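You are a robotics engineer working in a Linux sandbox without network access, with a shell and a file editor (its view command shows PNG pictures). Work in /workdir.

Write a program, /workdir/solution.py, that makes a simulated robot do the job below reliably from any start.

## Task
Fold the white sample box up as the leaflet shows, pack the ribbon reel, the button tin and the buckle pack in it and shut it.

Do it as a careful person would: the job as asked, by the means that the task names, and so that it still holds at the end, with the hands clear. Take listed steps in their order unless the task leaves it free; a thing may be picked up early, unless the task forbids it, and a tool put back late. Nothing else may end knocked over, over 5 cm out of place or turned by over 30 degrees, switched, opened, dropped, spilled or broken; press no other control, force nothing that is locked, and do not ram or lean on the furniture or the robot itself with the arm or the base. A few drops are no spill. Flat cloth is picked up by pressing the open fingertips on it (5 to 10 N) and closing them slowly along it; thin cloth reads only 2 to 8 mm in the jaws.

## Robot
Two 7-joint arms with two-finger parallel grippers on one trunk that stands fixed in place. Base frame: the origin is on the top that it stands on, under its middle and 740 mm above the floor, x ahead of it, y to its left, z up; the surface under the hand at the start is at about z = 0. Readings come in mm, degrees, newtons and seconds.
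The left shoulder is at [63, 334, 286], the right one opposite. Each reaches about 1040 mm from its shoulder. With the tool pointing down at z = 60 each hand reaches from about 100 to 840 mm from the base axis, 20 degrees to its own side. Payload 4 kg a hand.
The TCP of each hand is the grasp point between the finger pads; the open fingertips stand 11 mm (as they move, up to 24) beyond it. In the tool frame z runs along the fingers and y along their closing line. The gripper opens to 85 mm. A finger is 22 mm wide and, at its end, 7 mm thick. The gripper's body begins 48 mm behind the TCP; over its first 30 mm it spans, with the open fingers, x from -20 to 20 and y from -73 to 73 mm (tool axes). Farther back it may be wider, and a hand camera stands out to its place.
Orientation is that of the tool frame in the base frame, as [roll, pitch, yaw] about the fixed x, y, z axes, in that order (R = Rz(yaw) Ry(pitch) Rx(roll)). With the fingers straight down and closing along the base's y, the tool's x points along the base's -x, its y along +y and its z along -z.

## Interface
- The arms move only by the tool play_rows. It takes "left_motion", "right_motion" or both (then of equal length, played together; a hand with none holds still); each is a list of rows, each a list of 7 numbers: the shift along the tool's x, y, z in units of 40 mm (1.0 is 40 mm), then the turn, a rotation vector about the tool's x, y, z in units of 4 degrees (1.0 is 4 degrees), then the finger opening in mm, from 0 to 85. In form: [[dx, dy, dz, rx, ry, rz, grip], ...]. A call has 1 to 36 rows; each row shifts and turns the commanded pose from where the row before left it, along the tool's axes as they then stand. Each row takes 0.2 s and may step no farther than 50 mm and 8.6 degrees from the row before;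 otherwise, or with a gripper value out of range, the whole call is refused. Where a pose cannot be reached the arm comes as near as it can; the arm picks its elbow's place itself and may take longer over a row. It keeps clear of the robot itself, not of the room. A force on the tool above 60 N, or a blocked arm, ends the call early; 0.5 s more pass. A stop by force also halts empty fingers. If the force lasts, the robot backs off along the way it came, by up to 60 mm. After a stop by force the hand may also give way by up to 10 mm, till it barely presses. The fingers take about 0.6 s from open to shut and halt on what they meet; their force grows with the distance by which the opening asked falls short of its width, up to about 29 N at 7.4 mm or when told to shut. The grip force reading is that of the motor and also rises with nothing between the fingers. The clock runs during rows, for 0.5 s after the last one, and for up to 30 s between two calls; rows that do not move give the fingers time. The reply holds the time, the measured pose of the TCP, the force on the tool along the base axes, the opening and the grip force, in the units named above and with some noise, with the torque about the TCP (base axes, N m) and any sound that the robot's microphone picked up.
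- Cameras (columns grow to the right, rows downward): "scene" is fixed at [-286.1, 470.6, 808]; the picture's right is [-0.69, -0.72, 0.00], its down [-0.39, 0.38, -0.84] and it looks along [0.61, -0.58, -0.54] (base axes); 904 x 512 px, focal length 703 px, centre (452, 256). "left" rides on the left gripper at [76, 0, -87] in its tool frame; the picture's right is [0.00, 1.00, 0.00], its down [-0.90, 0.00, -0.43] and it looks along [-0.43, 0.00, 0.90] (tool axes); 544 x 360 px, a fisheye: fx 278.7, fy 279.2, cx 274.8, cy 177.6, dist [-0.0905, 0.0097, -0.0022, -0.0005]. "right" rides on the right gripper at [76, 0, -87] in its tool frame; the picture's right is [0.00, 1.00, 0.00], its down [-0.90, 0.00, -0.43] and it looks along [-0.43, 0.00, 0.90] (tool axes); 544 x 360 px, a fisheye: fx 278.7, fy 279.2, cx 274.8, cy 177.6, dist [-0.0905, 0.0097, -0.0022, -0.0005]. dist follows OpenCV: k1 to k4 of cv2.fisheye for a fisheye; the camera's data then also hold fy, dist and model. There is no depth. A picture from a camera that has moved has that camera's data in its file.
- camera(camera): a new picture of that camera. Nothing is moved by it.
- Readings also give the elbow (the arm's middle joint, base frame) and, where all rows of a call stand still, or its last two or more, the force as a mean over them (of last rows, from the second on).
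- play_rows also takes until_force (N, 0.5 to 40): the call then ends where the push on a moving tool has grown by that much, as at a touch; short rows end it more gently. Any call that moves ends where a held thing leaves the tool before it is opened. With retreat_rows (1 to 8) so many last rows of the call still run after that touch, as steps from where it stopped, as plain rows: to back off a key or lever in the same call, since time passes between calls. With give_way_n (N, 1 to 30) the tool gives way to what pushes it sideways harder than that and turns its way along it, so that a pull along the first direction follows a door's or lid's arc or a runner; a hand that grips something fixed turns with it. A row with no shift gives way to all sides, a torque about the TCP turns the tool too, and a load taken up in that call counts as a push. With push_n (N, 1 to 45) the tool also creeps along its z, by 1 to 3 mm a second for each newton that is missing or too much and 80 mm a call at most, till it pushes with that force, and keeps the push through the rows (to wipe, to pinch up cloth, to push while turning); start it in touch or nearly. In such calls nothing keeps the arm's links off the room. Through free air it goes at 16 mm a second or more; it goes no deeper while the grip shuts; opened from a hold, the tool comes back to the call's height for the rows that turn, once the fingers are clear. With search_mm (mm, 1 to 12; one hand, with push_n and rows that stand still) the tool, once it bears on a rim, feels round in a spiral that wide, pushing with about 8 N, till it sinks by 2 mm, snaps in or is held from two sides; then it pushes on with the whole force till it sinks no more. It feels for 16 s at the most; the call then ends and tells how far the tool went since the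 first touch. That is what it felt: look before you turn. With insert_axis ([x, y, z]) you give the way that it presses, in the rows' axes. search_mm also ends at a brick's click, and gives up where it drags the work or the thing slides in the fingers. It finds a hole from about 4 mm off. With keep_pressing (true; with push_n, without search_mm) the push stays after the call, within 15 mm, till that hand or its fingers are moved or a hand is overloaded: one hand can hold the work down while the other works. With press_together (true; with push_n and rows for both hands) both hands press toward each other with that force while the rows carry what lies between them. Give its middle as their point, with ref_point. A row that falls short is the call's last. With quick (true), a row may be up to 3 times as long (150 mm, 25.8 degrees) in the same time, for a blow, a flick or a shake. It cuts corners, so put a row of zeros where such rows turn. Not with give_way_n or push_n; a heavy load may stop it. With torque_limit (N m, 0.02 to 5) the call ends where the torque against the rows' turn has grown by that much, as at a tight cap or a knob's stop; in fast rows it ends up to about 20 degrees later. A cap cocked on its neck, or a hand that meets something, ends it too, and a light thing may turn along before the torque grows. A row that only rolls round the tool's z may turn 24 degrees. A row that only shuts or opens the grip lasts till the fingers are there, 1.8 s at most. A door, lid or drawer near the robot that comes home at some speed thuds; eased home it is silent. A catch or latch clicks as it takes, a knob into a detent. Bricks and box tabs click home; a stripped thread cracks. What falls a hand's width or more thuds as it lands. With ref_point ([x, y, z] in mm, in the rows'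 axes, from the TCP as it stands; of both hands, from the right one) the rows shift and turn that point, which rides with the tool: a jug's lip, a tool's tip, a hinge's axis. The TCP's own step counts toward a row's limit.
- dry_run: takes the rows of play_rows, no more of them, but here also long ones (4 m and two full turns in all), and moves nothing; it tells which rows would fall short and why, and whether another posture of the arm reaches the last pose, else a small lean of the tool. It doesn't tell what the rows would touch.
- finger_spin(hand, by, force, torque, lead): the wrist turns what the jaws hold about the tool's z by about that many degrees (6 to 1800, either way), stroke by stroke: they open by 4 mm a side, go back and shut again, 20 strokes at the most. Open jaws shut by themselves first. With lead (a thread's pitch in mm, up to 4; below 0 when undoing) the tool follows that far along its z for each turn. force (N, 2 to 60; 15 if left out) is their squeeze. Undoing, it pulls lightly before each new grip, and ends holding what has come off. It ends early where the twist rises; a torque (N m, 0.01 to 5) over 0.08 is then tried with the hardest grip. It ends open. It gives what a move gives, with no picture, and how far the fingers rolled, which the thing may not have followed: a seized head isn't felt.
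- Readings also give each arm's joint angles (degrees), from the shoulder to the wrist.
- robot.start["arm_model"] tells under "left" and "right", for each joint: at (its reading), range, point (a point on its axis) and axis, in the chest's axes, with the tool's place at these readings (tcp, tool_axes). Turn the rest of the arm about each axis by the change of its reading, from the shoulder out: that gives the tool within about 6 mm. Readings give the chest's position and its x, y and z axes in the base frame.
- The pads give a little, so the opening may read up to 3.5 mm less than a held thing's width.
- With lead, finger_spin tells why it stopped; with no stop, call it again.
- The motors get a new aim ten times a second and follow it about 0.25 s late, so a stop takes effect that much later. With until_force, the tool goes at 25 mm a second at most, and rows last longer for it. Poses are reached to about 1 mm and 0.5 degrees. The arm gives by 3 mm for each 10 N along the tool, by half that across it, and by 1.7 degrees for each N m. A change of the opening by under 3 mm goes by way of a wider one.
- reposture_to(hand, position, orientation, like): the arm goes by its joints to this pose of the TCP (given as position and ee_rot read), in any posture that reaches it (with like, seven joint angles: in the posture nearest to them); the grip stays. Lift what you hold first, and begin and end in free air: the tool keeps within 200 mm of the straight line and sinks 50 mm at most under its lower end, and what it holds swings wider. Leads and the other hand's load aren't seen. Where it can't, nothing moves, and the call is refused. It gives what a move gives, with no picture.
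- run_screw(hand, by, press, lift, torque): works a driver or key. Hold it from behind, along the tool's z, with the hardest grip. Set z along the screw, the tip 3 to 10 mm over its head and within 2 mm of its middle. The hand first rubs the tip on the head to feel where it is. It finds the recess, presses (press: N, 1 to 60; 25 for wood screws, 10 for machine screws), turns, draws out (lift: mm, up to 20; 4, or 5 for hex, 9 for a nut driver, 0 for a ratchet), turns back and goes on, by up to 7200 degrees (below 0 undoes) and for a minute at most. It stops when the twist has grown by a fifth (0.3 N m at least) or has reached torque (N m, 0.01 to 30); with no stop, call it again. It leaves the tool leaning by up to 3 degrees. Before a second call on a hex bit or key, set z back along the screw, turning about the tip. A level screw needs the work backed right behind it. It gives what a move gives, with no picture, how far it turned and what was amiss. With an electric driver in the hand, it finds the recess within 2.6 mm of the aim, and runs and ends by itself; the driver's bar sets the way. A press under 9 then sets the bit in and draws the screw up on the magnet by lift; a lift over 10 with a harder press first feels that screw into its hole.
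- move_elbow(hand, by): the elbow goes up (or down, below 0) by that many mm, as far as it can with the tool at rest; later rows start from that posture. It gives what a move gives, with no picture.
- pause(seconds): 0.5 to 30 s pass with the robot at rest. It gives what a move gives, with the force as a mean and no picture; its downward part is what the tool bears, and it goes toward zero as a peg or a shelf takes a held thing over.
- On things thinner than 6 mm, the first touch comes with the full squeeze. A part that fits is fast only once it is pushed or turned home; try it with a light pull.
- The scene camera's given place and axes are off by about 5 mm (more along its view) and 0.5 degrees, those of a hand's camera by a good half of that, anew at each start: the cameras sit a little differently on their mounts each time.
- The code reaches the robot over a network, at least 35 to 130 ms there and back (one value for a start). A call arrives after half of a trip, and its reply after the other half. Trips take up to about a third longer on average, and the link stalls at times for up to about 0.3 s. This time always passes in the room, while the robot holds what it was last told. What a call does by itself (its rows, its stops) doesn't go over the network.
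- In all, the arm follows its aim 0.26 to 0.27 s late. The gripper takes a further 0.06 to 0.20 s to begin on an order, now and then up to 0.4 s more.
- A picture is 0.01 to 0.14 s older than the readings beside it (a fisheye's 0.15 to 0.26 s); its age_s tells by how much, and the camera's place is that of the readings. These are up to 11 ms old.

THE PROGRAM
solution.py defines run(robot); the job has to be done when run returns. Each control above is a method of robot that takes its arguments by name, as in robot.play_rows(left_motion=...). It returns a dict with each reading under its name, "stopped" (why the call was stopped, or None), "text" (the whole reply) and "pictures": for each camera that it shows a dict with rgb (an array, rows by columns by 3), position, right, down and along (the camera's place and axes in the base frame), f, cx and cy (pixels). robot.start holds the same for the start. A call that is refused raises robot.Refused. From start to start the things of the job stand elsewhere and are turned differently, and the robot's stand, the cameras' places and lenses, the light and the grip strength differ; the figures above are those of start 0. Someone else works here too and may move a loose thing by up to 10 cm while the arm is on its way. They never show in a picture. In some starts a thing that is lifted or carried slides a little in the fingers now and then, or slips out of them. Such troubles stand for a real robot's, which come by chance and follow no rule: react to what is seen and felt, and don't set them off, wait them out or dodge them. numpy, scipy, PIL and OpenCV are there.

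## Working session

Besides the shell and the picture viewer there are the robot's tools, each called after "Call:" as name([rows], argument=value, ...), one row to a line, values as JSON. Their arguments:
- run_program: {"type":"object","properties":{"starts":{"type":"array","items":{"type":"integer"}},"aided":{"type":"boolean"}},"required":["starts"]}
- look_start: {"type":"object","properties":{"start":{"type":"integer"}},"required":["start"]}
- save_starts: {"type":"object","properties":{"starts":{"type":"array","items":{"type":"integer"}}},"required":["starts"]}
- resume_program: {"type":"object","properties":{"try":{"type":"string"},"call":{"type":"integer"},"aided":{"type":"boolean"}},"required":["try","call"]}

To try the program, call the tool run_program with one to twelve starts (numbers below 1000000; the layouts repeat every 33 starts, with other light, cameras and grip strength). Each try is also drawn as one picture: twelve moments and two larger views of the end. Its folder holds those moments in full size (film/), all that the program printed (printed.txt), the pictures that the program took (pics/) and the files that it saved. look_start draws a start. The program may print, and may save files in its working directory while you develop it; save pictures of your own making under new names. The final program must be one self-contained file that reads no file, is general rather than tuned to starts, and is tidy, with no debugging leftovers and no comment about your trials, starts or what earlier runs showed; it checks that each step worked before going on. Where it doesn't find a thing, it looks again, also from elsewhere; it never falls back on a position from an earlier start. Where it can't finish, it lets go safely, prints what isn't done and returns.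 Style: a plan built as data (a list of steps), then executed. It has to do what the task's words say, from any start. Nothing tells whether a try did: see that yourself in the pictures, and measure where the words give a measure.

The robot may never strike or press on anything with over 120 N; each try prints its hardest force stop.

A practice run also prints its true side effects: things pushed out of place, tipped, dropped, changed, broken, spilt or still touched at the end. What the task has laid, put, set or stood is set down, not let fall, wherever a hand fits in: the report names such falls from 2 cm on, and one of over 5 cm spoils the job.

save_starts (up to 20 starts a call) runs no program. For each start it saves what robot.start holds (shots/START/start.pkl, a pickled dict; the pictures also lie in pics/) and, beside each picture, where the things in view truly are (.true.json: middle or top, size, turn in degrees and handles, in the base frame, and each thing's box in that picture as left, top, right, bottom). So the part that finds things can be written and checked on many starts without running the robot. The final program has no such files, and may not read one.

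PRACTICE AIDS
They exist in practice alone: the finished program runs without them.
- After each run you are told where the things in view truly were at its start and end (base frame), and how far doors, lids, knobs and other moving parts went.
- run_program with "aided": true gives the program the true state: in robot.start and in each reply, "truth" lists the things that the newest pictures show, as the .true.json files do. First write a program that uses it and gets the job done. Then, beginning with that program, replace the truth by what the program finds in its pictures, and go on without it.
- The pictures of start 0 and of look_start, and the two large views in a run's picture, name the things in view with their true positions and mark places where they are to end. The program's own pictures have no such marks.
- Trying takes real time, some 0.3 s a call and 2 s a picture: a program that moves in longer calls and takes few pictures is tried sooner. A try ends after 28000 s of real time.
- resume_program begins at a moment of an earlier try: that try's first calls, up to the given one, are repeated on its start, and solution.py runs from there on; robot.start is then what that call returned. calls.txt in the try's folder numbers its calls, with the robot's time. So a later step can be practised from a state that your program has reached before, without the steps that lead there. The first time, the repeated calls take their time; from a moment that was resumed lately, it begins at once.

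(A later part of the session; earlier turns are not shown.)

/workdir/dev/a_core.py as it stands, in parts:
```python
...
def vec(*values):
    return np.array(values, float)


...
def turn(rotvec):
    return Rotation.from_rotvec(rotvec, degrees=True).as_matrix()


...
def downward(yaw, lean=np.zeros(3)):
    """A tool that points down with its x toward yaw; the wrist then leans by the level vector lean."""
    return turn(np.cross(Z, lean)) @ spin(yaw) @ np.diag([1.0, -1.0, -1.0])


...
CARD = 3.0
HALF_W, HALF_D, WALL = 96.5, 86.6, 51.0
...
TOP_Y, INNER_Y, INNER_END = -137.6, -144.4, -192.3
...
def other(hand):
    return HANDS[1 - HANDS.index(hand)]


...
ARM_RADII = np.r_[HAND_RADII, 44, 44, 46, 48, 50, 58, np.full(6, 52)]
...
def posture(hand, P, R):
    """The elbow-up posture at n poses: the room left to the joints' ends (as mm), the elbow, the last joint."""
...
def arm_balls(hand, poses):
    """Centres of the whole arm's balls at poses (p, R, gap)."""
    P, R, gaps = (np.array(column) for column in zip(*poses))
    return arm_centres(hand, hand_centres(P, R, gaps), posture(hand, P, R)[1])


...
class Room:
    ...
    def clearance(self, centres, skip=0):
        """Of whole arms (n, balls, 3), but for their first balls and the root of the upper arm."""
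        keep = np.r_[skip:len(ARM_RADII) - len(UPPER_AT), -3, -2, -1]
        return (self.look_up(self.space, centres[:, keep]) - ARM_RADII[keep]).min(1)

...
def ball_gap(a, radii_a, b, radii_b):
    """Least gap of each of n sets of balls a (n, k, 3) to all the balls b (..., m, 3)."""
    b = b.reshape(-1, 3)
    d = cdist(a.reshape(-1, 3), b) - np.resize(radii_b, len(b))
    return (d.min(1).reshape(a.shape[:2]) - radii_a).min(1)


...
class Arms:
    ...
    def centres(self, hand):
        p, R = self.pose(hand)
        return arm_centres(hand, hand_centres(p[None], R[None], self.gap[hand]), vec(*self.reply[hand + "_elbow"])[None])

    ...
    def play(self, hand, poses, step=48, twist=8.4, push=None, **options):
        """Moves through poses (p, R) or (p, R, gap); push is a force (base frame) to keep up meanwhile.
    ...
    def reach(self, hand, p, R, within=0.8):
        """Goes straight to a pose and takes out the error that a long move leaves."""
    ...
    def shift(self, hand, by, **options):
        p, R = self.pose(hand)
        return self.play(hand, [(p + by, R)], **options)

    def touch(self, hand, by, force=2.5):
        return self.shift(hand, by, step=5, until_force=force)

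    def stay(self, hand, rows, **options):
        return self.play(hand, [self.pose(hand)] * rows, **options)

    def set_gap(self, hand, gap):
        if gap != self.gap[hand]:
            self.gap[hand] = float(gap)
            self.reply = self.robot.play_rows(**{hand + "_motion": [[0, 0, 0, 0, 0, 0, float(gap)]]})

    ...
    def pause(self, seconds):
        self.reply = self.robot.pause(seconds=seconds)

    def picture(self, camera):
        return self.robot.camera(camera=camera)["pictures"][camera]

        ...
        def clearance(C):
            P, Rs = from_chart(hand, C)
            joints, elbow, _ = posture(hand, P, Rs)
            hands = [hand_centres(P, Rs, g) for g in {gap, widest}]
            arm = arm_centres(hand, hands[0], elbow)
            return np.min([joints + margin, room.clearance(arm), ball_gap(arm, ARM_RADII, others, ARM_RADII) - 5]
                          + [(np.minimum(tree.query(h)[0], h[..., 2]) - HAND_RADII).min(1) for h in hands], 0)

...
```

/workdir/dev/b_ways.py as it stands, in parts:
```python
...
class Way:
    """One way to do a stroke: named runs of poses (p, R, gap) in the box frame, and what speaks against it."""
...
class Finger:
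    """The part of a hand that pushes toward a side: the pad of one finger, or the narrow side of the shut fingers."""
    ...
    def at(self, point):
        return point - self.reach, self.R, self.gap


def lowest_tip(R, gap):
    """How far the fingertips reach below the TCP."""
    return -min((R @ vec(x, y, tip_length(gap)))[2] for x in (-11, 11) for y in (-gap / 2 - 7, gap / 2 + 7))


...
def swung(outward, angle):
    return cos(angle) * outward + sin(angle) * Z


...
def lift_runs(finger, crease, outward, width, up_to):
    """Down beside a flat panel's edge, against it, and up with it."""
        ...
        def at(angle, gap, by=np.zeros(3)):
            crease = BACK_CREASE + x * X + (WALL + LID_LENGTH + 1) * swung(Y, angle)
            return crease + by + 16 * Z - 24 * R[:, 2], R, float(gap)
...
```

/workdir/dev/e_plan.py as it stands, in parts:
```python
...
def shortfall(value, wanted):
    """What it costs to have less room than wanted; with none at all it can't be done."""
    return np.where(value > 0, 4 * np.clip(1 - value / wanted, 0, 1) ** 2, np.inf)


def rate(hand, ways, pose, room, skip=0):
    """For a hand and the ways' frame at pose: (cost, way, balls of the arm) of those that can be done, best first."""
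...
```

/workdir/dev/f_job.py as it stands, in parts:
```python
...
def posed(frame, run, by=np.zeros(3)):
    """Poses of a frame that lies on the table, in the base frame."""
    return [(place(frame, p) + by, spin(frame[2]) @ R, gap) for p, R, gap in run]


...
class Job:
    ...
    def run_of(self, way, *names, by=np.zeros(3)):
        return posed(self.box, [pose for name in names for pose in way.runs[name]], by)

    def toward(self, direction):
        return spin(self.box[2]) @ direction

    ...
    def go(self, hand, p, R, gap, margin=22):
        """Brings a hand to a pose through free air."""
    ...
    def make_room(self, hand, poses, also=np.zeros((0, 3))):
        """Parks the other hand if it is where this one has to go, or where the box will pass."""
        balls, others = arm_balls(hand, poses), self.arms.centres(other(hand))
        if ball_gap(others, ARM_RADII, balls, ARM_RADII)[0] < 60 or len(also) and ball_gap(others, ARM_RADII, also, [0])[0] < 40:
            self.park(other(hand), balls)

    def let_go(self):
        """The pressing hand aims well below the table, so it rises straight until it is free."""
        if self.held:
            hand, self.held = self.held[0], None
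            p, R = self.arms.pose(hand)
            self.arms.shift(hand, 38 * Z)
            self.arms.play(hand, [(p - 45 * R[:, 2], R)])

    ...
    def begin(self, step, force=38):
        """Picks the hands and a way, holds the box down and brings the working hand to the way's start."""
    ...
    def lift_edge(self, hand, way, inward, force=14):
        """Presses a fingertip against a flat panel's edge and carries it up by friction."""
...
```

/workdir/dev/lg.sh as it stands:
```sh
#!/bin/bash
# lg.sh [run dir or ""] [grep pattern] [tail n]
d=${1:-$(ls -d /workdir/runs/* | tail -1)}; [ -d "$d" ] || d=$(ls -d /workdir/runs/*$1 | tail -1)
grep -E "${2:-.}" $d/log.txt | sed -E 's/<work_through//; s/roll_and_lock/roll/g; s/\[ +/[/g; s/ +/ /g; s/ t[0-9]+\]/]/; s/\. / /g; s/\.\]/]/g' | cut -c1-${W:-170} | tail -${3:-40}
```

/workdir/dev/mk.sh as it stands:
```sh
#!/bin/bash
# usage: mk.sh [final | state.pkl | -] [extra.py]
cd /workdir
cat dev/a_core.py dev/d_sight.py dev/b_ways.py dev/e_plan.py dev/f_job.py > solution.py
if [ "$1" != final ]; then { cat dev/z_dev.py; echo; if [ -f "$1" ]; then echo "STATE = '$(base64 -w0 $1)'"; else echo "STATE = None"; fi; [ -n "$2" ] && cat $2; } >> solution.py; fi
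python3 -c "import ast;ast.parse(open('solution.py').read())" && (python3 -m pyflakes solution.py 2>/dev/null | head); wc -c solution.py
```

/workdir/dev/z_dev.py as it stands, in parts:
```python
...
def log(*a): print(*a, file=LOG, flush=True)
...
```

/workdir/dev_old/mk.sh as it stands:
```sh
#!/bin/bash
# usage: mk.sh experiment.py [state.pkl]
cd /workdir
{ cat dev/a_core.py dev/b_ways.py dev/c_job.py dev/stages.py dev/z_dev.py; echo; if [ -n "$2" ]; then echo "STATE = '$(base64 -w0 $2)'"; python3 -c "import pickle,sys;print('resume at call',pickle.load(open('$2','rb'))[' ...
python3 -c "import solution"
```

```bash
cd /workdir; dev/lg.sh "" . 29
```

```text
 [197] lift_edge<roll R[-20.7 -162.2 20.2] F[-0.6 -13.1 4.4] g63 H38 | 
 [198] lift_edge<roll R[-20.6 -131.1 68.6] F[1.3 -5.4 8.3] g62 H38 | inner=50 top=21
 [199] roll R[-19.7 -127.8 62.3] F[0.5 -3.2 2.2] g61 H38 | inner=53 top=19 front=2
 [200] roll R[-20.1 -118.7 61.2] F[0.5 -3.7 1.7] g61 H38 | inner=58 front=6
 [201] roll R[-20.3 -115.6 57 ] F[0.5 -4.8 3.5] g62 H38 | inner=67 front=2
 [202] roll R[-20.3 -103.3 71.3] F[-0.4 -5.1 2.5] g61 H38 | front=18
 [203] roll R[-19.2 -80.3 89.4] F[-0.9 -2.6 1.4] g61 H38 | inner=63 front=42 rfe=83 rs=86
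 [204] roll R[-19.5 -52.8 92.3] F[0.6 -2 2.8] g61 H39 | inner=65 front=64 lfe=87 rfe=86 ls=87
 [205] roll R[-19.4 -43.1 89.3] F[1.1 -2.1 3.3] g61 H38 | inner=69 front=71
 [206] pause<roll R[-19.5 -42.7 89.3] F[0.9 -1.5 3.7] g61 H38 | 
 [207] roll R[-20.6 -111.8 129.3] F[-0.3 0.7 0.2] g60 H39 | inner=38 top=8 front=38 lfe=84 rfe=81
 [208] roll R[-20.9 -154.6 89.3] F[0.2 0.3 -0.6] g0 H38 | 
 [209] roll R[-19.2 -85.7 99.9] F[-0.9 -1.7 1.3] g0 H39 | inner=50 top=12 front=78 lfe=88 rfe=88 rs=84
 [210] roll R[-19.3 -73.8 90.9] F[0.8 -0.2 3.8] g0 H39 | inner=60 top=16 front=86
 [211] roll R[-19.6 -67.1 86.9] F[3 -0.4 4.8] g0 H39 | inner=66 top=17 front=89 rfe=89
 [212] roll R[-20 -83.7 81.9] F[1.6 -0.6 5.3] g34 H38 | inner=90 top=20 front=50 lfe=84 rfe=82
 [213] roll R[-19.7 -82.2 79.8] F[3 -3.3 10.2] g35 H39 | inner=95
 [214] roll R[-19.7 -80.5 76.5] F[5.6 -8 22.4] g32 H38 | inner=101 front=56 lfe=88 rfe=88 ls=90 rs=90
 [215] roll R[-19.8 -80.8 76 ] F[7.2 -14.3 43.5] g27 H38 | lfe=96 rfe=96
 [216] roll R[-19.7 -79.3 77.8] F[0.8 -0.8 5.6] g16 H4 STOP stopped in row 1 (right hand): the force on the tool passed its limit at 72 N (the readings are from after the
 [217] roll R[-19.6 -77 77 ] F[8.4 -8.6 49.5] g15 H3 | lfe=97 rfe=93
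 [218] roll R[-19.8 -77.7 78.4] F[0.1 -1 9 ] g0 H1 STOP stopped in row 1 (right hand): the force on the tool passed its limit at 80 N (the readings are from after the | i
 [219] stay<roll R[-19.9 -73.9 77.3] F[1.1 -2.5 12 ] g0 H1 | front=58 rfe=89
 [220] stay<roll R[-19.9 -73.3 76.9] F[3.2 -4.4 23.1] g0 H0 | lfe=94 rfe=93
 [221] stay<roll R[-19.9 -72.4 76.6] F[4.3 -6.9 33.3] g0 H0 | lfe=99 rfe=98
 [222] stay<roll R[-20.2 -71.5 76.4] F[6 -9.1 42.6] g0 H0 | front=60 lfe=106 rfe=105
 [223] stay<roll R[-20.1 -70.6 76.2] F[5.4 -7.7 43.9] g0 H-0 | lfe=113 rfe=111
 [224] set_gap<roll R[-20 -70.3 77.7] F[-0.3 -0 2.8] g30 H1 | front=44 lfe=88 rfe=88
 [225] roll R[-19.2 -76.1 108.1] F[0.9 0.6 1.2] g30 H0 | inner=71 top=9 front=48 box[259 274 -41]
```

```bash
cd /workdir; cat > dev/y4.py <<'EOF'
def roll(job, step):
    arms = job.arms
    hand, way = job.begin(step)
    x = way.runs["near"][0][0][0]; roll = 90 if np.allclose(Finger(Y, 90, 4.5, 60).R, way.start[1]) else -90
    crease = vec(x, (TOP_Y + INNER_Y) / 2, CARD / 2)
    wide = Finger(Y, roll, 4.5, 60)
    way.runs.update(lift_runs(wide, crease, -Y, crease[1] - INNER_END, 60))
    def run(*points):
        return posed(job.box, [Finger(Y, roll, back, gap).at(vec(x, y, z)) for y, z, back, gap in points])
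    job.lift_edge(hand, way, Y)
    for pose in posed(job.box, [wide.at(vec(x, y, z)) for y, z in ((-157, 42), (-149, 34), (-145, 24), (-136, 39), (-120, 54), (-101, 63), (-83, 66))]):
        arms.play(hand, [pose])
    arms.pause(3)
    arms.play(hand, posed(job.box, [wide.at(vec(x, y, z)) for y, z in ((-101, 68), (-125, 75), (-140, 110))]))
    arms.play(hand, run((-165, 110, 25, 0), (-160, 32, 25, 0)))
    for pose in run((-140, 34, 25, 0), (-125, 44, 25, 0), (-110, 52, 25, 0), (-99, 55, 25, 0)):
        arms.play(hand, [pose])
    arms.touch(hand, job.toward(20 * Y), 6)
    for f, a in ((15, 50), (25, 50), (32, 45), (32, 45), (32, 20), (32, 20)):
        arms.stay(hand, 5, push=job.toward(f * swung(Y, a - 90)))
    arms.shift(hand, job.toward(vec(0, -10, 25)))
    arms.play(hand, run((-150, 80, 25, 0), (-150, 60, 25, 46)))
    for pose in run((-128, 40, 25, 46), (-108, 44, 25, 46), (-90, 46, 22, 46), (-89, 44, 8, 46), (-89, 32, 0, 42), (-89, 22, 0, 32), (-89, 16, 0, 22), (-88.5, 14, 0, 14), (-87, 12, 0, 6)):
        if arms.play(hand, [pose], until_force=20): break
    for f in (10, 20):
        arms.stay(hand, 5, push=-f * Z)
    arms.set_gap(hand, 30)
    arms.shift(hand, 60 * Z)
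    raise SystemExit
Job.roll_and_lock = roll
EOF
dev/mk.sh tmp/s36_174.pkl dev/y4.py
```

```text
203894 solution.py
```

Call:
resume_program(try="049_start36", call=174, aided=true)

```text
start 36: the program ran to its end; ended at 324 s after 57 calls; force stops 0; side effects: trim box is still touched; trim box left front ear is still touched; picture: runs/053_start36/film.png
truly, at the start (base frame, mm): white sample box middle [295.0, 423.0, 2.0], turned 140.0 degrees; ribbon reel middle [529.0, 639.0, 19.0], turned -120.0 degrees; white sample box inside top [294.0, 422.0, 3.0], turned 140.0 degrees; button tin middle [602.0, 596.0, 18.0], turned -120.0 degrees; buckle pack middle [687.0, 546.0, 18.0], turned -120.0 degrees; white sample box inner wall middle [404.0, 552.0, 2.0], turned to -0.0 degrees (shut 90.0, open 0.0); white sample box wall top middle [386.0, 531.0, 2.0], turned to -0.0 degrees (shut 90.0, open 0.0); sample box leaflet middle [533.0, 175.0, 133.0], turned -138.0 degrees; white sample box front wall middle [368.0, 509.0, 2.0], turned to -0.0 degrees (shut 90.0, open 0.0); white sample box left front ear middle [461.0, 430.0, 2.0], turned to -0.0 degrees (shut 90.0, open 0.0); trimmings board middle [611.0, 591.0, 5.0], turned -120.0 degrees; white sample box right front ear middle [274.0, 588.0, 2.0], turned to -0.0 degrees (shut 90.0, open 0.0); white sample box left lid wing middle [237.0, 181.0, 2.0], turned to 0.0 degrees (shut 90.0, open 0.0); white sample box left side middle [388.0, 344.0, 2.0], turned to 0.0 degrees (shut 90.0, open 0.0); white sample box left back ear middle [316.0, 259.0, 2.0], turned to 0.0 degrees (shut 90.0, open 0.0); white sample box right side middle [202.0, 502.0, 2.0], turned to 0.0 degrees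 (shut 90.0, open 0.0)
truly, at the end (base frame, mm): white sample box middle [257.0, 271.0, 1.0], turned -41.0 degrees; ribbon reel middle [529.0, 639.0, 19.0], turned -120.0 degrees; white sample box inside top [258.0, 272.0, 3.0], turned -41.0 degrees; button tin middle [602.0, 596.0, 18.0], turned -120.0 degrees; buckle pack middle [687.0, 546.0, 18.0], turned -120.0 degrees; white sample box back wall middle [330.0, 356.0, 2.0], turned to 0.4 degrees (shut 90.0, open 0.0); white sample box wall top middle [222.0, 231.0, 42.0], turned to 66.2 degrees (shut 90.0, open 0.0); white sample box inner wall middle [240.0, 252.0, 36.0], turned to -0.2 degrees (shut 90.0, open 0.0); white sample box front wall middle [210.0, 217.0, 22.0], turned to 126.4 degrees (shut 90.0, open 0.0); white sample box left back ear middle [225.0, 413.0, 34.0], turned to 84.0 degrees (shut 90.0, open 0.0); white sample box right back ear middle [397.0, 265.0, 37.0], turned to 82.0 degrees (shut 90.0, open 0.0); white sample box left front ear middle [127.0, 302.0, 26.0], turned to 136.2 degrees (shut 90.0, open 0.0); white sample box left side middle [165.0, 351.0, 6.0], turned to 9.7 degrees (shut 90.0, open 0.0); white sample box right side middle [348.0, 192.0, 11.0], turned to 20.6 degrees (shut 90.0, open 0.0); white sample box right front ear middle [280.0, 129.0, 37.0], turned to 71.7 degrees (shut 90.0, open 0.0); white sample box lid middle [401.0, 437.0, 2.0], turned to -0.4 degrees (shut 90.0, open 0.0)
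truly, parts that move: white sample box inner wall turns from 90 (shut) to 0 (open) degrees: -0 at the start, -11.1 to 57.8 on the way, -0.2 at the end; white sample box wall top turns from 90 (shut) to 0 (open) degrees: -0 at the start, -0 to 96.7 on the way, 66.2 at the end; white sample box front wall turns from 90 (shut) to 0 (open) degrees: -0 at the start, -0.1 to 142.6 on the way, 126.4 at the end; white sample box left front ear turns from 90 (shut) to 0 (open) degrees: -0 at the start, -0 to 160.5 on the way, 136.2 at the end; white sample box right front ear turns from 90 (shut) to 0 (open) degrees: -0 at the start, -0 to 160.5 on the way, 71.7 at the end; white sample box left lid wing turns from 90 (shut) to 0 (open) degrees: 0 at the start, 0 to 0 on the way, 0 at the end; white sample box left side turns from 90 (shut) to 0 (open) degrees: 0 at the start, 0 to 89.2 on the way, 9.7 at the end; white sample box left back ear turns from 90 (shut) to 0 (open) degrees: 0 at the start, 0 to 84.1 on the way, 84 at the end
calls 231 t324 cpu5 slides 0 maxerr 0.6
```

```bash
cd /workdir; dev/lg.sh "" . 38
```

```text
 [194] touch<lift_edge R[-20.1 -171 21.3] F[-0 -0.6 0.1] g60 H38 touch | 
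 [195] lift_edge<roll R[-20.7 -163.5 20.6] F[-0.6 -7.2 4 ] g62 H39 | 
 [196] lift_edge<roll R[-20.8 -162.8 20.2] F[0.7 -12 4.6] g63 H39 | 
 [197] lift_edge<roll R[-21 -133 67.7] F[0.6 -7.3 8.4] g62 H39 | inner=46 top=22
 [198] roll R[-19.6 -127.3 60.6] F[0.6 -3.7 2.1] g61 H39 | inner=52 front=2
 [199] roll R[-20.3 -120 54.7] F[-0.1 -4 1.4] g61 H38 | inner=54 front=6
 [200] roll R[-20 -116.8 45.7] F[-0.7 -4.2 1 ] g61 H38 | inner=58
 [201] roll R[-20.3 -109.8 58.8] F[0.9 -6.2 0.6] g62 H39 | inner=52 front=20
 [202] roll R[-20.1 -90.3 77.8] F[-0.2 -5.3 3.9] g62 H38 | top=20 front=44 rfe=83 rs=86
 [203] roll R[-20 -71.4 85.9] F[-0.8 -4.6 6.8] g62 H38 | inner=51 front=62 lfe=86 rfe=85 ls=87
 [204] roll R[-20.1 -53.3 88.5] F[-1.3 -1.7 5.9] g61 H38 | inner=49 front=78 lfe=88 rfe=88
 [205] pause<roll R[-20.1 -53 88.5] F[-1 -1.8 6.2] g61 H38 | 
 [206] roll R[-19.4 -113.2 126.8] F[-0 0.8 0.4] g60 H38 | inner=27 top=8 front=41 lfe=84 rfe=81
 [207] roll R[-20.4 -169.3 53.7] F[0.4 1.1 0 ] g0 H38 | 
 [208] roll R[-19.2 -150.3 55.4] F[-0.1 -1.1 -0.3] g0 H39 | inner=32 front=44
 [209] roll R[-20.1 -135.9 64.8] F[0.7 -1.9 -0.1] g0 H38 | inner=28 front=56 rfe=84 rs=84
 [210] roll R[-19.5 -119.9 74.5] F[1.6 -1.7 1.2] g0 H39 | front=71 lfe=87 rfe=86
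 [211] roll R[-20 -109.5 76.9] F[0.5 -2.7 -0.4] g0 H38 | front=81 rfe=88
 [212] touch<roll R[-20.5 -100.2 77.2] F[-1.5 -2.6 1.2] g0 H39 touch | front=90 lfe=90 rfe=90 ls=86
 [213] stay<roll R[-20.7 -97.2 76.1] F[0.7 -8.8 7.3] g0 H38 | top=12 front=92 lfe=120 rfe=109
 [214] stay<roll R[-21 -87.1 71.9] F[1.4 -9.7 12 ] g0 H38 | front=104 lfe=150 rfe=152 ls=72 rs=72
 [215] stay<roll R[-21.7 -74.1 61.9] F[0.9 -9.8 14.3] g0 H38 | top=8 front=122 lfe=160 rfe=160 ls=46 rs=46
 [216] stay<roll R[-21.4 -66.5 56.1] F[1.9 -12 20.6] g0 H39 | front=134 lfe=144 rfe=144 ls=23 rs=23
 [217] stay<roll R[-21.7 -61.6 50.7] F[2.9 -11.9 24.4] g0 H38 | inner=26 front=142 lfe=133 rfe=90 ls=0 rs=0
 [218] stay<roll R[-21.8 -61.5 50.7] F[3.9 -14.2 28.8] g0 H38 | 
 [219] roll R[-19.5 -71.2 58.7] F[0.5 -0.9 0.9] g0 H38 | front=128 lfe=136 rfe=86 ls=13 rs=16
 [220] roll R[-19.3 -138.8 88.4] F[0.2 0.3 0.2] g46 H38 | front=88 lfe=133 rfe=45 ls=18
 [221] roll R[-20.3 -115.5 70.5] F[-0.1 -0.3 0.6] g46 H38 | front=93 lfe=131 rfe=50
 [222] roll R[-19.9 -96.4 73.9] F[-0.5 0.5 -0.1] g46 H38 | front=105 rfe=60 ls=20
 [223] roll R[-20.1 -76.9 74.8] F[-1 -0.4 0.3] g46 H39 | front=115 rfe=68
 [224] roll R[-20.5 -67.7 70.3] F[-0.6 0.4 2.5] g47 H38 | inner=29 front=126 lfe=133 rfe=75 ls=21 rs=18
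 [225] roll R[-20.4 -63.1 62.6] F[-1.6 5.5 12.6] g44 H37 | inner=35 top=18 front=135 lfe=145 rfe=78
 [226] roll R[-20.5 -58.8 57.9] F[-1.4 21.2 23.3] g37 H38 | inner=39 top=34 front=137 lfe=155 ls=16 rs=16
 [227] roll R[-20.5 -62 60.1] F[0.7 1.2 5.9] g23 H38 touch | inner=1 top=97 front=124 lfe=138 rfe=70 ls=11 rs=20
 [228] stay<roll R[-20.5 -60.8 59.3] F[1 3.1 8.1] g23 H39 | top=93 front=126 rfe=72
 [229] stay<roll R[-20.5 -56.4 54.1] F[1 5.1 14.6] g24 H38 | inner=-11 top=90 front=135 lfe=141 rfe=76
 [230] set_gap<roll R[-20.4 -55.5 57 ] F[-0 -0.5 1.1] g30 H38 | inner=-0 top=73 front=131 lfe=137
 [231] roll R[-20.3 -62.7 100.7] F[0.3 0.8 -0.6] g30 H38 | top=66 front=126 rfe=72
```

```bash
cd /workdir; cat > dev/y5.py <<'EOF'
def roll(job, step):
    arms = job.arms
    hand, way = job.begin(step)
    x = way.runs["near"][0][0][0]; roll = 90 if np.allclose(Finger(Y, 90, 4.5, 60).R, way.start[1]) else -90
    crease = vec(x, (TOP_Y + INNER_Y) / 2, CARD / 2)
    wide = Finger(Y, roll, 4.5, 60)
    way.runs.update(lift_runs(wide, crease, -Y, crease[1] - INNER_END, 60))
    def run(*points):
        return posed(job.box, [Finger(Y, roll, back, gap, foremost=True).at(vec(x, y, z)) for y, z, back, gap in points])
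    job.lift_edge(hand, way, Y)
    arms.play(hand, posed(job.box, [wide.at(vec(x, y, z)) for y, z in ((-157, 42), (-149, 34), (-145, 26), (-136, 40), (-120, 55), (-101, 64), (-81, 67))]))
    arms.pause(3)
    arms.play(hand, posed(job.box, [wide.at(vec(x, y, z)) for y, z in ((-101, 68), (-125, 75), (-140, 110))]))
    arms.play(hand, run((-165, 110, 10, 0), (-160, 66, 10, 0), (-149, 70, 10, 0), (-131, 78, 10, 0), (-112, 84, 10, 0), (-94, 87, 15, 50)))
    for pose in run((-72, 86, 20, 50), (-58, 78, 20, 50), (-49, 68, 20, 50), (-45, 56, 20, 50), (-46, 46, 18, 46),
                     (-52, 37, 14, 39), (-60, 30, 8, 30), (-68, 26, 3, 21), (-74, 24, 0, 14), (-80, 24, 0, 5)):
        if arms.play(hand, [pose], until_force=20): break
    for f in (15, 25, 35, 44, 44):
        arms.stay(hand, 5, push=-f * Z)
        if arms.pose(hand)[0][2] < 33: break
    arms.set_gap(hand, 30)
    arms.shift(hand, 60 * Z)
    raise SystemExit
Job.roll_and_lock = roll
EOF
dev/mk.sh tmp/s36_174.pkl dev/y5.py
```

```text
203622 solution.py
```

Call:
resume_program(try="049_start36", call=174, aided=true)

```text
start 36: the program ran to its end; ended at 308 s after 42 calls; force stops 0; side effects: trim box is still touched; trim box inner is still touched; picture: runs/054_start36/film.png
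truly, at the start (base frame, mm): white sample box middle [295.0, 423.0, 2.0], turned 140.0 degrees; ribbon reel middle [529.0, 639.0, 19.0], turned -120.0 degrees; white sample box inside top [294.0, 422.0, 3.0], turned 140.0 degrees; button tin middle [602.0, 596.0, 18.0], turned -120.0 degrees; buckle pack middle [687.0, 546.0, 18.0], turned -120.0 degrees; white sample box inner wall middle [404.0, 552.0, 2.0], turned to -0.0 degrees (shut 90.0, open 0.0); white sample box wall top middle [386.0, 531.0, 2.0], turned to -0.0 degrees (shut 90.0, open 0.0); sample box leaflet middle [533.0, 175.0, 133.0], turned -138.0 degrees; white sample box front wall middle [368.0, 509.0, 2.0], turned to -0.0 degrees (shut 90.0, open 0.0); white sample box left front ear middle [461.0, 430.0, 2.0], turned to -0.0 degrees (shut 90.0, open 0.0); trimmings board middle [611.0, 591.0, 5.0], turned -120.0 degrees; white sample box right front ear middle [274.0, 588.0, 2.0], turned to -0.0 degrees (shut 90.0, open 0.0); white sample box left lid wing middle [237.0, 181.0, 2.0], turned to 0.0 degrees (shut 90.0, open 0.0); white sample box left side middle [388.0, 344.0, 2.0], turned to 0.0 degrees (shut 90.0, open 0.0); white sample box left back ear middle [316.0, 259.0, 2.0], turned to 0.0 degrees (shut 90.0, open 0.0); white sample box right side middle [202.0, 502.0, 2.0], turned to 0.0 degrees (shut 90.0, open 0.0)
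truly, at the end (base frame, mm): white sample box middle [257.0, 271.0, 1.0], turned -41.0 degrees; ribbon reel middle [529.0, 639.0, 19.0], turned -120.0 degrees; white sample box inside top [258.0, 273.0, 3.0], turned -41.0 degrees; button tin middle [602.0, 596.0, 18.0], turned -120.0 degrees; buckle pack middle [687.0, 546.0, 18.0], turned -120.0 degrees; white sample box wall top middle [200.0, 206.0, 55.0], turned to 41.2 degrees (shut 90.0, open 0.0); white sample box inner wall middle [211.0, 219.0, 38.0], turned to 103.0 degrees (shut 90.0, open 0.0); white sample box front wall middle [199.0, 205.0, 27.0], turned to 87.1 degrees (shut 90.0, open 0.0); white sample box back wall middle [330.0, 356.0, 2.0], turned to 0.6 degrees (shut 90.0, open 0.0); white sample box left front ear middle [151.0, 253.0, 28.0], turned to 89.3 degrees (shut 90.0, open 0.0); white sample box left back ear middle [261.0, 382.0, 28.0], turned to 84.0 degrees (shut 90.0, open 0.0); white sample box right back ear middle [366.0, 292.0, 28.0], turned to 82.0 degrees (shut 90.0, open 0.0); white sample box right front ear middle [254.0, 164.0, 28.0], turned to 89.3 degrees (shut 90.0, open 0.0); white sample box left side middle [183.0, 335.0, 27.0], turned to 87.9 degrees (shut 90.0, open 0.0); white sample box right side middle [330.0, 207.0, 27.0], turned to 87.9 degrees (shut 90.0, open 0.0); white sample box lid middle [401.0, 437.0, 2.0], turned to -0.7 degrees (shut 90.0, open 0.0)
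truly, parts that move: white sample box inner wall turns from 90 (shut) to 0 (open) degrees: -0 at the start, -0 to 124.6 on the way, 103 at the end; white sample box wall top turns from 90 (shut) to 0 (open) degrees: -0 at the start, -0 to 60.3 on the way, 41.2 at the end; white sample box front wall turns from 90 (shut) to 0 (open) degrees: -0 at the start, -0.1 to 90.6 on the way, 87.1 at the end; white sample box left front ear turns from 90 (shut) to 0 (open) degrees: -0 at the start, -0 to 90.4 on the way, 89.3 at the end; white sample box right front ear turns from 90 (shut) to 0 (open) degrees: -0 at the start, -0 to 91.4 on the way, 89.3 at the end; white sample box left lid wing turns from 90 (shut) to 0 (open) degrees: 0 at the start, 0 to 0 on the way, 0 at the end; white sample box left side turns from 90 (shut) to 0 (open) degrees: 0 at the start, 0 to 89.2 on the way, 87.9 at the end; white sample box left back ear turns from 90 (shut) to 0 (open) degrees: 0 at the start, 0 to 84.1 on the way, 84 at the end
calls 216 t308 cpu3 slides 0 maxerr 0.3
```

```bash
cd /workdir; dev/lg.sh "" . 22
```

```text
 [195] lift_edge<roll R[-20.7 -162.5 20.1] F[0.7 -10.5 5.4] g63 H39 | 
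 [196] lift_edge<roll R[-20.8 -162.1 19.9] F[-0.2 -13.5 3.5] g63 H38 | 
 [197] lift_edge<roll R[-21.3 -130.7 68.5] F[0.6 -6.2 8 ] g62 H39 | inner=52 top=19
 [198] roll R[-19.1 -50.6 89 ] F[0.5 -1.5 6.4] g61 H38 | inner=55 front=78 lfe=88 rfe=88 ls=87 rs=85
 [199] pause<roll R[-19.1 -50.8 89 ] F[-0.1 -1.5 5.5] g61 H38 | 
 [200] roll R[-19.5 -111.1 127.1] F[-0.7 -0.3 -0.4] g60 H38 | inner=29 top=7 front=41 lfe=84 rfe=81
 [201] roll R[-20.4 -124.1 100.3] F[-1.3 -1 1 ] g50 H39 | inner=39 top=11 front=70 lfe=87 rfe=86
 [202] roll R[-20.3 -103.6 97.5] F[-0.2 -1.5 0.9] g50 H38 | front=82 lfe=89 rfe=88
 [203] roll R[-20 -87.9 89.3] F[-1.2 -0.5 1.5] g50 H38 | inner=45 top=13 front=90 rfe=90
 [204] roll R[-19 -79.5 80.1] F[-0.9 -2.2 3.1] g51 H39 | inner=56 top=18 lfe=90
 [205] roll R[-19 -74.8 66.7] F[0.5 -1.3 4.2] g51 H38 | inner=74 top=21
 [206] roll R[-20.1 -74.9 59.3] F[0.4 0.6 2.6] g61 H38 | inner=83 top=18
 [207] roll R[-20 -75.7 54.4] F[0.7 0.5 3.5] g39 H38 | inner=105
 [208] roll R[-20.3 -76.4 52.6] F[0.3 2.1 4.7] g31 H38 | inner=118 top=19
 [209] roll R[-20.3 -76.8 51.7] F[-0.5 8.2 5.5] g25 H38 | inner=121 top=26
 [210] roll R[-19.8 -78.6 48.7] F[-1.7 9.5 5.1] g18 H37 | inner=125 top=36
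 [211] roll R[-20.1 -83 44.9] F[-2.2 10.6 2.1] g10 H38 | top=55 rs=87
 [212] stay<roll R[-20.1 -83.3 44.4] F[-0.2 6.9 12.3] g9 H38 | inner=120 top=60
 [213] stay<roll R[-20.5 -83.1 36.7] F[0.9 4.2 18.6] g9 H38 | 
 [214] stay<roll R[-21.1 -83.5 26.7] F[2.1 1.8 26.6] g9 H37 | 
 [215] set_gap<roll R[-21 -83.3 27.2] F[-0.1 0.8 1 ] g30 H38 | inner=114 top=51
 [216] roll R[-19 -87 65.6] F[-0.7 5.2 1.1] g31 H39 | inner=103 top=41 front=87
```

```bash
cd /workdir; cat > dev/y6.py <<'EOF'
def roll(job, step):
    arms = job.arms
    hand, way = job.begin(step)
    x = way.runs["near"][0][0][0]; roll = 90 if np.allclose(Finger(Y, 90, 4.5, 60).R, way.start[1]) else -90
    crease = vec(x, (TOP_Y + INNER_Y) / 2, CARD / 2)
    wide = Finger(Y, roll, 4.5, 60)
    way.runs.update(lift_runs(wide, crease, -Y, crease[1] - INNER_END, 60))
    def run(*points):
        return posed(job.box, [Finger(Y, roll, back, gap, foremost=True).at(vec(x, y, z)) for y, z, back, gap in points])
    job.lift_edge(hand, way, Y)
    arms.play(hand, posed(job.box, [wide.at(vec(x, y, z)) for y, z in ((-157, 42), (-149, 34), (-145, 26), (-136, 40), (-120, 55), (-101, 64), (-81, 67))]))
    arms.pause(3)
    arms.play(hand, posed(job.box, [wide.at(vec(x, y, z)) for y, z in ((-101, 68), (-125, 75), (-140, 110))]))
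    arms.play(hand, run((-165, 110, 10, 0), (-160, 66, 10, 0), (-149, 70, 10, 0), (-131, 78, 10, 0), (-112, 84, 10, 0), (-94, 87, 15, 50)))
    arms.play(hand, run((-72, 86, 20, 50), (-58, 78, 20, 50), (-49, 68, 20, 50), (-45, 56, 20, 50), (-46, 46, 18, 46),
                     (-52, 37, 14, 39), (-58, 28, 8, 32), (-62, 20, 3, 27), (-72, 18, 0, 17), (-79, 18, 0, 8)), until_force=25)
    job.let_go()
    R0 = Finger(Y, roll).R
    ways = [turn(np.cross(Z, -R0[:, 0]) * a) @ R0 for a in (15, 30, 42)]
    poses = posed(job.box, [(vec(x, -83.2, 19 + lowest_tip(R, 9)) - R[:, 2] * vec(24, 24, 0), R, 8.0) for R in ways])
    log("lean toward", -R0[:, 0], "joints", posture(hand, np.array([p[0] for p in poses]), np.array([p[1] for p in poses]))[0], "room", job.room.clearance(arm_balls(hand, poses)))
    job.make_room(hand, poses)
    for pose in poses: arms.play(hand, [pose], until_force=25)
    for f in (15, 25, 35, 44, 44):
        arms.stay(hand, 5, push=-f * Z)
        log("   tip z", arms.pose(hand)[0][2] - lowest_tip(arms.pose(hand)[1], 9))
    arms.picture("scene"); arms.picture(other(hand))
    arms.set_gap(hand, 30)
    arms.shift(hand, 70 * Z)
    raise SystemExit
Job.roll_and_lock = roll
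EOF
dev/mk.sh tmp/s36_174.pkl dev/y6.py
```

```text
204184 solution.py
```

Call:
resume_program(try="049_start36", call=174, aided=true)

```text
start 36: the program ran to its end; ended at 310 s after 42 calls; force stops 0; side effects: trim box front is still touched; trim box inner is still touched; picture: runs/055_start36/film.png
truly, at the start (base frame, mm): white sample box middle [295.0, 423.0, 2.0], turned 140.0 degrees; ribbon reel middle [529.0, 639.0, 19.0], turned -120.0 degrees; white sample box inside top [294.0, 422.0, 3.0], turned 140.0 degrees; button tin middle [602.0, 596.0, 18.0], turned -120.0 degrees; buckle pack middle [687.0, 546.0, 18.0], turned -120.0 degrees; white sample box inner wall middle [404.0, 552.0, 2.0], turned to -0.0 degrees (shut 90.0, open 0.0); white sample box wall top middle [386.0, 531.0, 2.0], turned to -0.0 degrees (shut 90.0, open 0.0); sample box leaflet middle [533.0, 175.0, 133.0], turned -138.0 degrees; white sample box front wall middle [368.0, 509.0, 2.0], turned to -0.0 degrees (shut 90.0, open 0.0); white sample box left front ear middle [461.0, 430.0, 2.0], turned to -0.0 degrees (shut 90.0, open 0.0); trimmings board middle [611.0, 591.0, 5.0], turned -120.0 degrees; white sample box right front ear middle [274.0, 588.0, 2.0], turned to -0.0 degrees (shut 90.0, open 0.0); white sample box left lid wing middle [237.0, 181.0, 2.0], turned to 0.0 degrees (shut 90.0, open 0.0); white sample box left side middle [388.0, 344.0, 2.0], turned to 0.0 degrees (shut 90.0, open 0.0); white sample box left back ear middle [316.0, 259.0, 2.0], turned to 0.0 degrees (shut 90.0, open 0.0); white sample box right side middle [202.0, 502.0, 2.0], turned to 0.0 degrees (shut 90.0, open 0.0)
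truly, at the end (base frame, mm): white sample box middle [251.0, 264.0, 2.0], turned -41.0 degrees; ribbon reel middle [529.0, 639.0, 19.0], turned -120.0 degrees; white sample box inside top [252.0, 266.0, 3.0], turned -41.0 degrees; button tin middle [602.0, 596.0, 18.0], turned -120.0 degrees; buckle pack middle [687.0, 546.0, 18.0], turned -120.0 degrees; white sample box inner wall middle [204.0, 211.0, 36.0], turned to 105.4 degrees (shut 90.0, open 0.0); white sample box front wall middle [194.0, 198.0, 27.0], turned to 88.1 degrees (shut 90.0, open 0.0); white sample box wall top middle [195.0, 200.0, 55.0], turned to 46.6 degrees (shut 90.0, open 0.0); white sample box left front ear middle [145.0, 246.0, 28.0], turned to 89.4 degrees (shut 90.0, open 0.0); white sample box left back ear middle [256.0, 375.0, 28.0], turned to 83.7 degrees (shut 90.0, open 0.0); white sample box back wall middle [325.0, 349.0, 2.0], turned to 0.0 degrees (shut 90.0, open 0.0); white sample box right back ear middle [361.0, 285.0, 28.0], turned to 81.7 degrees (shut 90.0, open 0.0); white sample box left side middle [178.0, 328.0, 27.0], turned to 87.9 degrees (shut 90.0, open 0.0); white sample box right side middle [325.0, 200.0, 27.0], turned to 87.9 degrees (shut 90.0, open 0.0); white sample box lid middle [395.0, 430.0, 2.0], turned to -0.0 degrees (shut 90.0, open 0.0); white sample box left lid wing middle [313.0, 506.0, 2.0], turned to 0.0 degrees (shut 90.0, open 0.0)
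truly, parts that move: white sample box inner wall turns from 90 (shut) to 0 (open) degrees: -0 at the start, -0 to 123.9 on the way, 105.4 at the end; white sample box wall top turns from 90 (shut) to 0 (open) degrees: -0 at the start, -0 to 59.7 on the way, 46.6 at the end; white sample box front wall turns from 90 (shut) to 0 (open) degrees: -0 at the start, -0.1 to 90.5 on the way, 88.1 at the end; white sample box left front ear turns from 90 (shut) to 0 (open) degrees: -0 at the start, -0 to 90 on the way, 89.4 at the end; white sample box right front ear turns from 90 (shut) to 0 (open) degrees: -0 at the start, -0 to 90 on the way, 89.4 at the end; white sample box left lid wing turns from 90 (shut) to 0 (open) degrees: 0 at the start, 0 to 0 on the way, 0 at the end; white sample box left side turns from 90 (shut) to 0 (open) degrees: 0 at the start, 0 to 89.2 on the way, 87.9 at the end; white sample box left back ear turns from 90 (shut) to 0 (open) degrees: 0 at the start, 0 to 84.1 on the way, 83.7 at the end
calls 216 t310 cpu4 slides 0 maxerr 0.8
```

```bash
cd /workdir; dev/lg.sh "" . 22; ls runs/055*/pics | tail -4
```

```text
 [199] pause<roll R[-18.5 -49.6 89.6] F[0.1 -1.6 5.1] g61 H38 | 
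 [200] roll R[-20.5 -112.5 127.4] F[-0.1 -1 -0.1] g60 H38 | inner=29 top=8 front=42 lfe=84 rfe=81
 [201] roll R[-19.8 -123.9 101.6] F[-0.8 -0.8 0.9] g50 H39 | inner=38 top=11 front=70 lfe=87 rfe=86
 [202] roll R[-20.2 -75.3 51.7] F[-1.1 5.7 13.7] g26 H38 | inner=118 top=28 front=90 lfe=90 rfe=90
 [203] let_go<roll L[-4.7 58.1 54.1] F[0.3 -0.2 0 ] g0 | inner=119 top=33
 [204] let_go<roll L[-15.2 74.9 70 ] F[-0 0.5 -0.9] g0 | inner=124 top=39
lean toward [-1 -0 -0] joints [58.1 48.7 23.3] room [-5 -80.8 -82.5]
 [205] roll R[-23.6 -82.6 45.5] F[-0.1 0.3 9 ] g12 TEXT he arm can: row 2 (row 2: the arm would meet the other arm; short by 3.0 mm and 5.0 degrees)|right joints allow a 
 [206] roll R[-23.6 -82.9 45.2] F[0.7 -1.3 9 ] g11 TEXT he arm can: row 1 (row 1: the arm would meet the other arm; short by 3.0 mm and 7.0 degrees)|right joints allow a 
 [207] roll R[-23.7 -83 45 ] F[0.7 -0.2 8 ] g10 TEXT he arm can: row 1 (row 1: the arm would meet the other arm; short by 3.0 mm and 8.0 degrees)|right joints allow a tur
 [208] stay<roll R[-23.5 -83.6 38.5] F[-0.2 -1.8 9.1] g10 TEXT arm can: row 3 (row 3: the arm would meet the robot's body; short by 0.0 mm and 0.0 degrees)|right joints a
 tip z 12.877496229857993
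 [209] stay<roll R[-24.2 -84.6 27.9] F[2.1 -6 17.5] g10 | 
 tip z 2.238096066428998
 [210] stay<roll R[-24.2 -84.1 27.6] F[5.4 -10.8 33.4] g11 | 
 tip z 1.9106847506798985
 [211] stay<roll R[-24.5 -83.1 27.1] F[7.7 -13.4 43.6] g13 | 
 tip z 1.3912323575694572
 [212] stay<roll R[-24.6 -83 27.1] F[7.2 -13 44.1] g13 | 
 tip z 1.3912323575694572
 [215] set_gap<roll R[-24.6 -81.8 28.6] F[0.2 0.5 1.4] g30 | inner=105 top=47 box[251 264 -41]
 [216] roll R[-24.7 -81.8 28.5] F[-0.1 0 1.2] g30 TEXT he arm can: row 1 (row 1: the arm would meet the other arm; short by 10.0 mm and 1.0 degrees)|right joints allow a 
248_scene.json
248_scene.png
249_left.json
249_left.png
```

```bash
cd /workdir; cat > dev/y7.py <<'EOF'
def press_ways():
    ways = []
    for s, outward, inward, roll in product((1, -1), (0, 12, 24, 36), (0, 15, 30), (0, 90, 180, 270)):
        R = turn(-X * inward) @ turn(Y * s * outward) @ downward(roll)
        p = vec(72 * s, -80.5, WALL + CARD + 3 + lowest_tip(R, 0)) - R[:, 2] * vec(24, 24, 0)
        ways.append(Way((outward + inward) / 20, down=[(p - h * R[:, 2], R, 0.0) for h in (30, 0)]))
    return ways
def roll(job, step):
    arms = job.arms
    hand, way = job.begin(step)
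    x = way.runs["near"][0][0][0]; roll = 90 if np.allclose(Finger(Y, 90, 4.5, 60).R, way.start[1]) else -90
    crease = vec(x, (TOP_Y + INNER_Y) / 2, CARD / 2)
    wide = Finger(Y, roll, 4.5, 60)
    way.runs.update(lift_runs(wide, crease, -Y, crease[1] - INNER_END, 60))
    def run(*points):
        return posed(job.box, [Finger(Y, roll, back, gap, foremost=True).at(vec(x, y, z)) for y, z, back, gap in points])
    job.lift_edge(hand, way, Y)
    arms.play(hand, posed(job.box, [wide.at(vec(x, y, z)) for y, z in ((-157, 42), (-149, 34), (-145, 26), (-136, 40), (-120, 55), (-101, 64), (-81, 67))]))
    arms.pause(3)
    arms.play(hand, posed(job.box, [wide.at(vec(x, y, z)) for y, z in ((-101, 68), (-125, 75), (-140, 110))]))
    x = 45
    arms.play(hand, run((-165, 110, 10, 0), (-160, 66, 10, 0), (-149, 70, 10, 0), (-131, 78, 10, 0), (-112, 84, 10, 0), (-94, 87, 15, 50)))
    arms.play(hand, run((-72, 86, 20, 50), (-58, 78, 20, 50), (-49, 68, 20, 50), (-45, 56, 20, 50), (-46, 46, 18, 46),
                     (-52, 37, 14, 39), (-58, 28, 8, 32), (-62, 20, 3, 27), (-72, 16, 0, 17), (-79, 14, 0, 7)), until_force=25)
    arms.play(hand, run((-79.5, 14, 0, 7)))
    job.let_go()
    helper = other(hand)
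    rated = [(c + shortfall(ball_gap(b[-1:], ARM_RADII, arms.centres(hand), ARM_RADII)[0] - 15, 30), w) for c, w, b in rate(helper, press_ways(), job.box, job.room)]
    cost, press = min(rated, key=lambda r: r[0])
    log("press", cost, len(rated), sum(np.isfinite(r[0]) for r in rated), press.P[-1], press.R[-1][:, 2] * 100)
    above, (p, R, _) = job.run_of(press, "down")
    job.go(helper, *above, margin=12)
    arms.reach(helper, p + 8 * Z, R)
    arms.touch(helper, -15 * Z, 3)
    for f in (15, 25, 35, 44, 44, 44, 44):
        arms.stay(helper, 5, push=-f * Z)
        log("   tip z", arms.pose(helper)[0][2] - lowest_tip(arms.pose(helper)[1], 0))
    arms.shift(helper, 30 * Z)
    arms.set_gap(hand, 30)
    arms.shift(hand, 70 * Z)
    raise SystemExit
Job.roll_and_lock = roll
EOF
dev/mk.sh tmp/s36_174.pkl dev/y7.py
```

```text
204667 solution.py
```

Call:
resume_program(try="049_start36", call=174, aided=true)

```text
start 36: the program ran to its end; ended at 379 s after 110 calls; force stops 0; side effects: trim box front is still touched; trim box inner is still touched; picture: runs/056_start36/film.png
truly, at the start (base frame, mm): white sample box middle [295.0, 423.0, 2.0], turned 140.0 degrees; ribbon reel middle [529.0, 639.0, 19.0], turned -120.0 degrees; white sample box inside top [294.0, 422.0, 3.0], turned 140.0 degrees; button tin middle [602.0, 596.0, 18.0], turned -120.0 degrees; buckle pack middle [687.0, 546.0, 18.0], turned -120.0 degrees; white sample box inner wall middle [404.0, 552.0, 2.0], turned to -0.0 degrees (shut 90.0, open 0.0); white sample box wall top middle [386.0, 531.0, 2.0], turned to -0.0 degrees (shut 90.0, open 0.0); sample box leaflet middle [533.0, 175.0, 133.0], turned -138.0 degrees; white sample box front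 wall middle [368.0, 509.0, 2.0], turned to -0.0 degrees (shut 90.0, open 0.0); white sample box left front ear middle [461.0, 430.0, 2.0], turned to -0.0 degrees (shut 90.0, open 0.0); trimmings board middle [611.0, 591.0, 5.0], turned -120.0 degrees; white sample box right front ear middle [274.0, 588.0, 2.0], turned to -0.0 degrees (shut 90.0, open 0.0); white sample box left lid wing middle [237.0, 181.0, 2.0], turned to 0.0 degrees (shut 90.0, open 0.0); white sample box left side middle [388.0, 344.0, 2.0], turned to 0.0 degrees (shut 90.0, open 0.0); white sample box left back ear middle [316.0, 259.0, 2.0], turned to 0.0 degrees (shut 90.0, open 0.0); white sample box right side middle [202.0, 502.0, 2.0], turned to 0.0 degrees (shut 90.0, open 0.0)
truly, at the end (base frame, mm): white sample box middle [505.0, -17.0, 357.0], turned -55.0 degrees; ribbon reel middle [529.0, 639.0, 19.0], turned -120.0 degrees; white sample box inside top [506.0, -16.0, 359.0], turned -55.0 degrees; button tin middle [602.0, 596.0, 18.0], turned -120.0 degrees; buckle pack middle [687.0, 546.0, 18.0], turned -120.0 degrees; white sample box inner wall middle [438.0, -62.0, 385.0], turned to 119.9 degrees (shut 90.0, open 0.0); white sample box front wall middle [433.0, -65.0, 382.0], turned to 90.5 degrees (shut 90.0, open 0.0); white sample box wall top middle [435.0, -62.0, 409.0], turned to 59.6 degrees (shut 90.0, open 0.0); white sample box right side middle [559.0, -96.0, 388.0], turned to 88.0 degrees (shut 90.0, open 0.0); white sample box left side middle [449.0, 64.0, 378.0], turned to 88.0 degrees (shut 90.0, open 0.0); white sample box back wall middle [597.0, 47.0, 357.0], turned to -2.8 degrees (shut 90.0, open 0.0); white sample box lid middle [684.0, 108.0, 367.0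], turned to 9.5 degrees (shut 90.0, open 0.0); white sample box right lid wing middle [751.0, 18.0, 373.0], turned to 1.4 degrees (shut 90.0, open 0.0); white sample box lid flap middle [768.0, 166.0, 380.0], turned to 0.1 degrees (shut 90.0, open 0.0); sample box leaflet middle [576.0, 136.0, 133.0], turned -151.0 degrees
truly, parts that move: white sample box inner wall turns from 90 (shut) to 0 (open) degrees: -0 at the start, -0 to 123.6 on the way, 119.9 at the end; white sample box wall top turns from 90 (shut) to 0 (open) degrees: -0 at the start, -0 to 60.8 on the way, 59.6 at the end; white sample box front wall turns from 90 (shut) to 0 (open) degrees: -0 at the start, -0.1 to 90.6 on the way, 90.5 at the end; white sample box left front ear turns from 90 (shut) to 0 (open) degrees: -0 at the start, -0 to 90 on the way, 90 at the end; white sample box right front ear turns from 90 (shut) to 0 (open) degrees: -0 at the start, -0 to 90 on the way, 89.9 at the end; white sample box left lid wing turns from 90 (shut) to 0 (open) degrees: 0 at the start, 0 to 0 on the way, 0 at the end; white sample box left side turns from 90 (shut) to 0 (open) degrees: 0 at the start, 0 to 89.2 on the way, 88 at the end; white sample box left back ear turns from 90 (shut) to 0 (open) degrees: 0 at the start, 0 to 84.1 on the way, 83.7 at the end
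Stopped: the hands can't get at the box.  Not done: roll and lock: front, fold: left wing, fold: right wing, fold: flap, swing up: lid, stand up: back, pack: ribbon reel, pack: button tin, pack: buckle pack, shut: lid.
calls 284 t378 cpu25 slides 0 maxerr 197.8; 268:None:the hands can't get at the box; 280:None:the hands can't get at the box
```

```bash
cd /workdir; dev/lg.sh "" . 28
```

```text
 [259] park<overview L[-28.4 157.4 301.5] F[0.4 0.6 -0.1] g0 | 
 [261] park<overview R[153.5 -17.7 390.6] F[-0.4 -0 0 ] g9 | back=-2 box[435 74 -85] tilt2
 fit@263 share 0.05 n589 moved[1.6 1.6 -0.3] sd[1.5 2.5 0.6] ERR[-129.3 95.7 21.1] front:0/90 top:0/61 inner:0/119
 search moved [153 -97 -0.7]
 fit@263 share 0.19 n679 moved[-2.2 -3.4 1.3] sd[0.8 0.7 0.4] ERR[19.9 -6.4 22.1] front:0/90 top:0/61 inner:0/119
 [264] park<overview L[-231.6 9.3 390.9] F[0 0.7 -0.3] g0 | tilt2
 [266] park<overview R[148.9 -153.7 300.8] F[-6.8 0 -0.1] g28 | lid=7 back=9 box[436 -51 -62] tilt2
 fit@268 share 0.24 n580 moved[0.5 -3.4 1.7] sd[1 0.7 0.4] ERR[19.4 115.2 0.8] front:0/90 top:0/61 inner:0/119 back:0/9 lid:-0/7
 search moved [87 50 1.7]
 fit@268 share 0.31 n576 moved[3 -3.5 0 ] sd[1 0.7 0.3] ERR[108.9 165.1 0.8] front:0/90 top:0/61 inner:0/119 back:-0/9 lid:-0/7
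!! next_step: Trouble the hands can't get at the box
 [269] release L[-231.4 8.9 390.8] F[-0.3 -0.1 0 ] g0 | tilt2
 [270] release R[148.8 -154 300.9] F[-7.8 -0.8 0.3] g28 | tilt2
 [271] park<overview L[-193.9 -28.3 389.7] F[0.4 -0.1 -0.9] g0 | tilt2
 [273] park<overview R[152.9 -77.9 300.5] F[-10.9 -10.5 5.3] g33 | lid=22 back=11 rw=6 box[498 -15 -58]
 fit@275 share 0.23 n614 moved[0.7 -3.4 1.9] sd[1 0.8 0.4] ERR[-42.4 79.3 -3 ] front:0/90 top:0/61 inner:0/119 back:-0/11 lid:-0/23 rw:0/7
 search moved [50 29 1.7]
 fit@275 share 0.28 n606 moved[2.7 -3.3 0.3] sd[1.1 0.8 0.3] ERR[9.5 108.3 -3 ] front:0/90 top:0/61 inner:0/119 back:-0/11 lid:-0/23 rw:0/7
 [276] park<overview L[-184.1 18.9 391.1] F[0.1 0.4 -0.1] g0 | lid=24 back=10
 [278] park<overview R[143.3 -137.7 385.9] F[-13.1 -10.1 -1.8] g34 | lid=17 back=-4 rw=5 box[498 -10 -58] tilt2
 fit@280 share 0.26 n631 moved[-0.3 1 -0.1] sd[1.2 0.8 0.4] ERR[9.2 104.3 -3 ] front:0/90 top:0/60 inner:0/120 lid:-0/17
 search moved [38 22 -2.7]
 fit@280 share 0.25 n611 moved[0.8 0.5 1.6] sd[1 0.7 0.4] ERR[48.4 125.8 -4 ] front:0/90 top:0/60 inner:0/120 lid:-0/17
!! next_step: Trouble the hands can't get at the box
 [281] release<run L[-183.4 18.4 391.9] F[0.1 0.4 0.4] g0 | rw=3 tilt2
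 [282] release<run R[143.5 -137.5 386.9] F[-13.8 -8.8 -1.9] g34 | tilt2
 [283] park<run L[-186.2 18.6 389.7] F[-1 -0.4 0.1] g0 | tilt2
 [284] park<run R[156.7 -134 391.7] F[-1.1 -1.4 -1.3] g31 | lid=10 rw=1 box[505 -17 -55] tilt3
```

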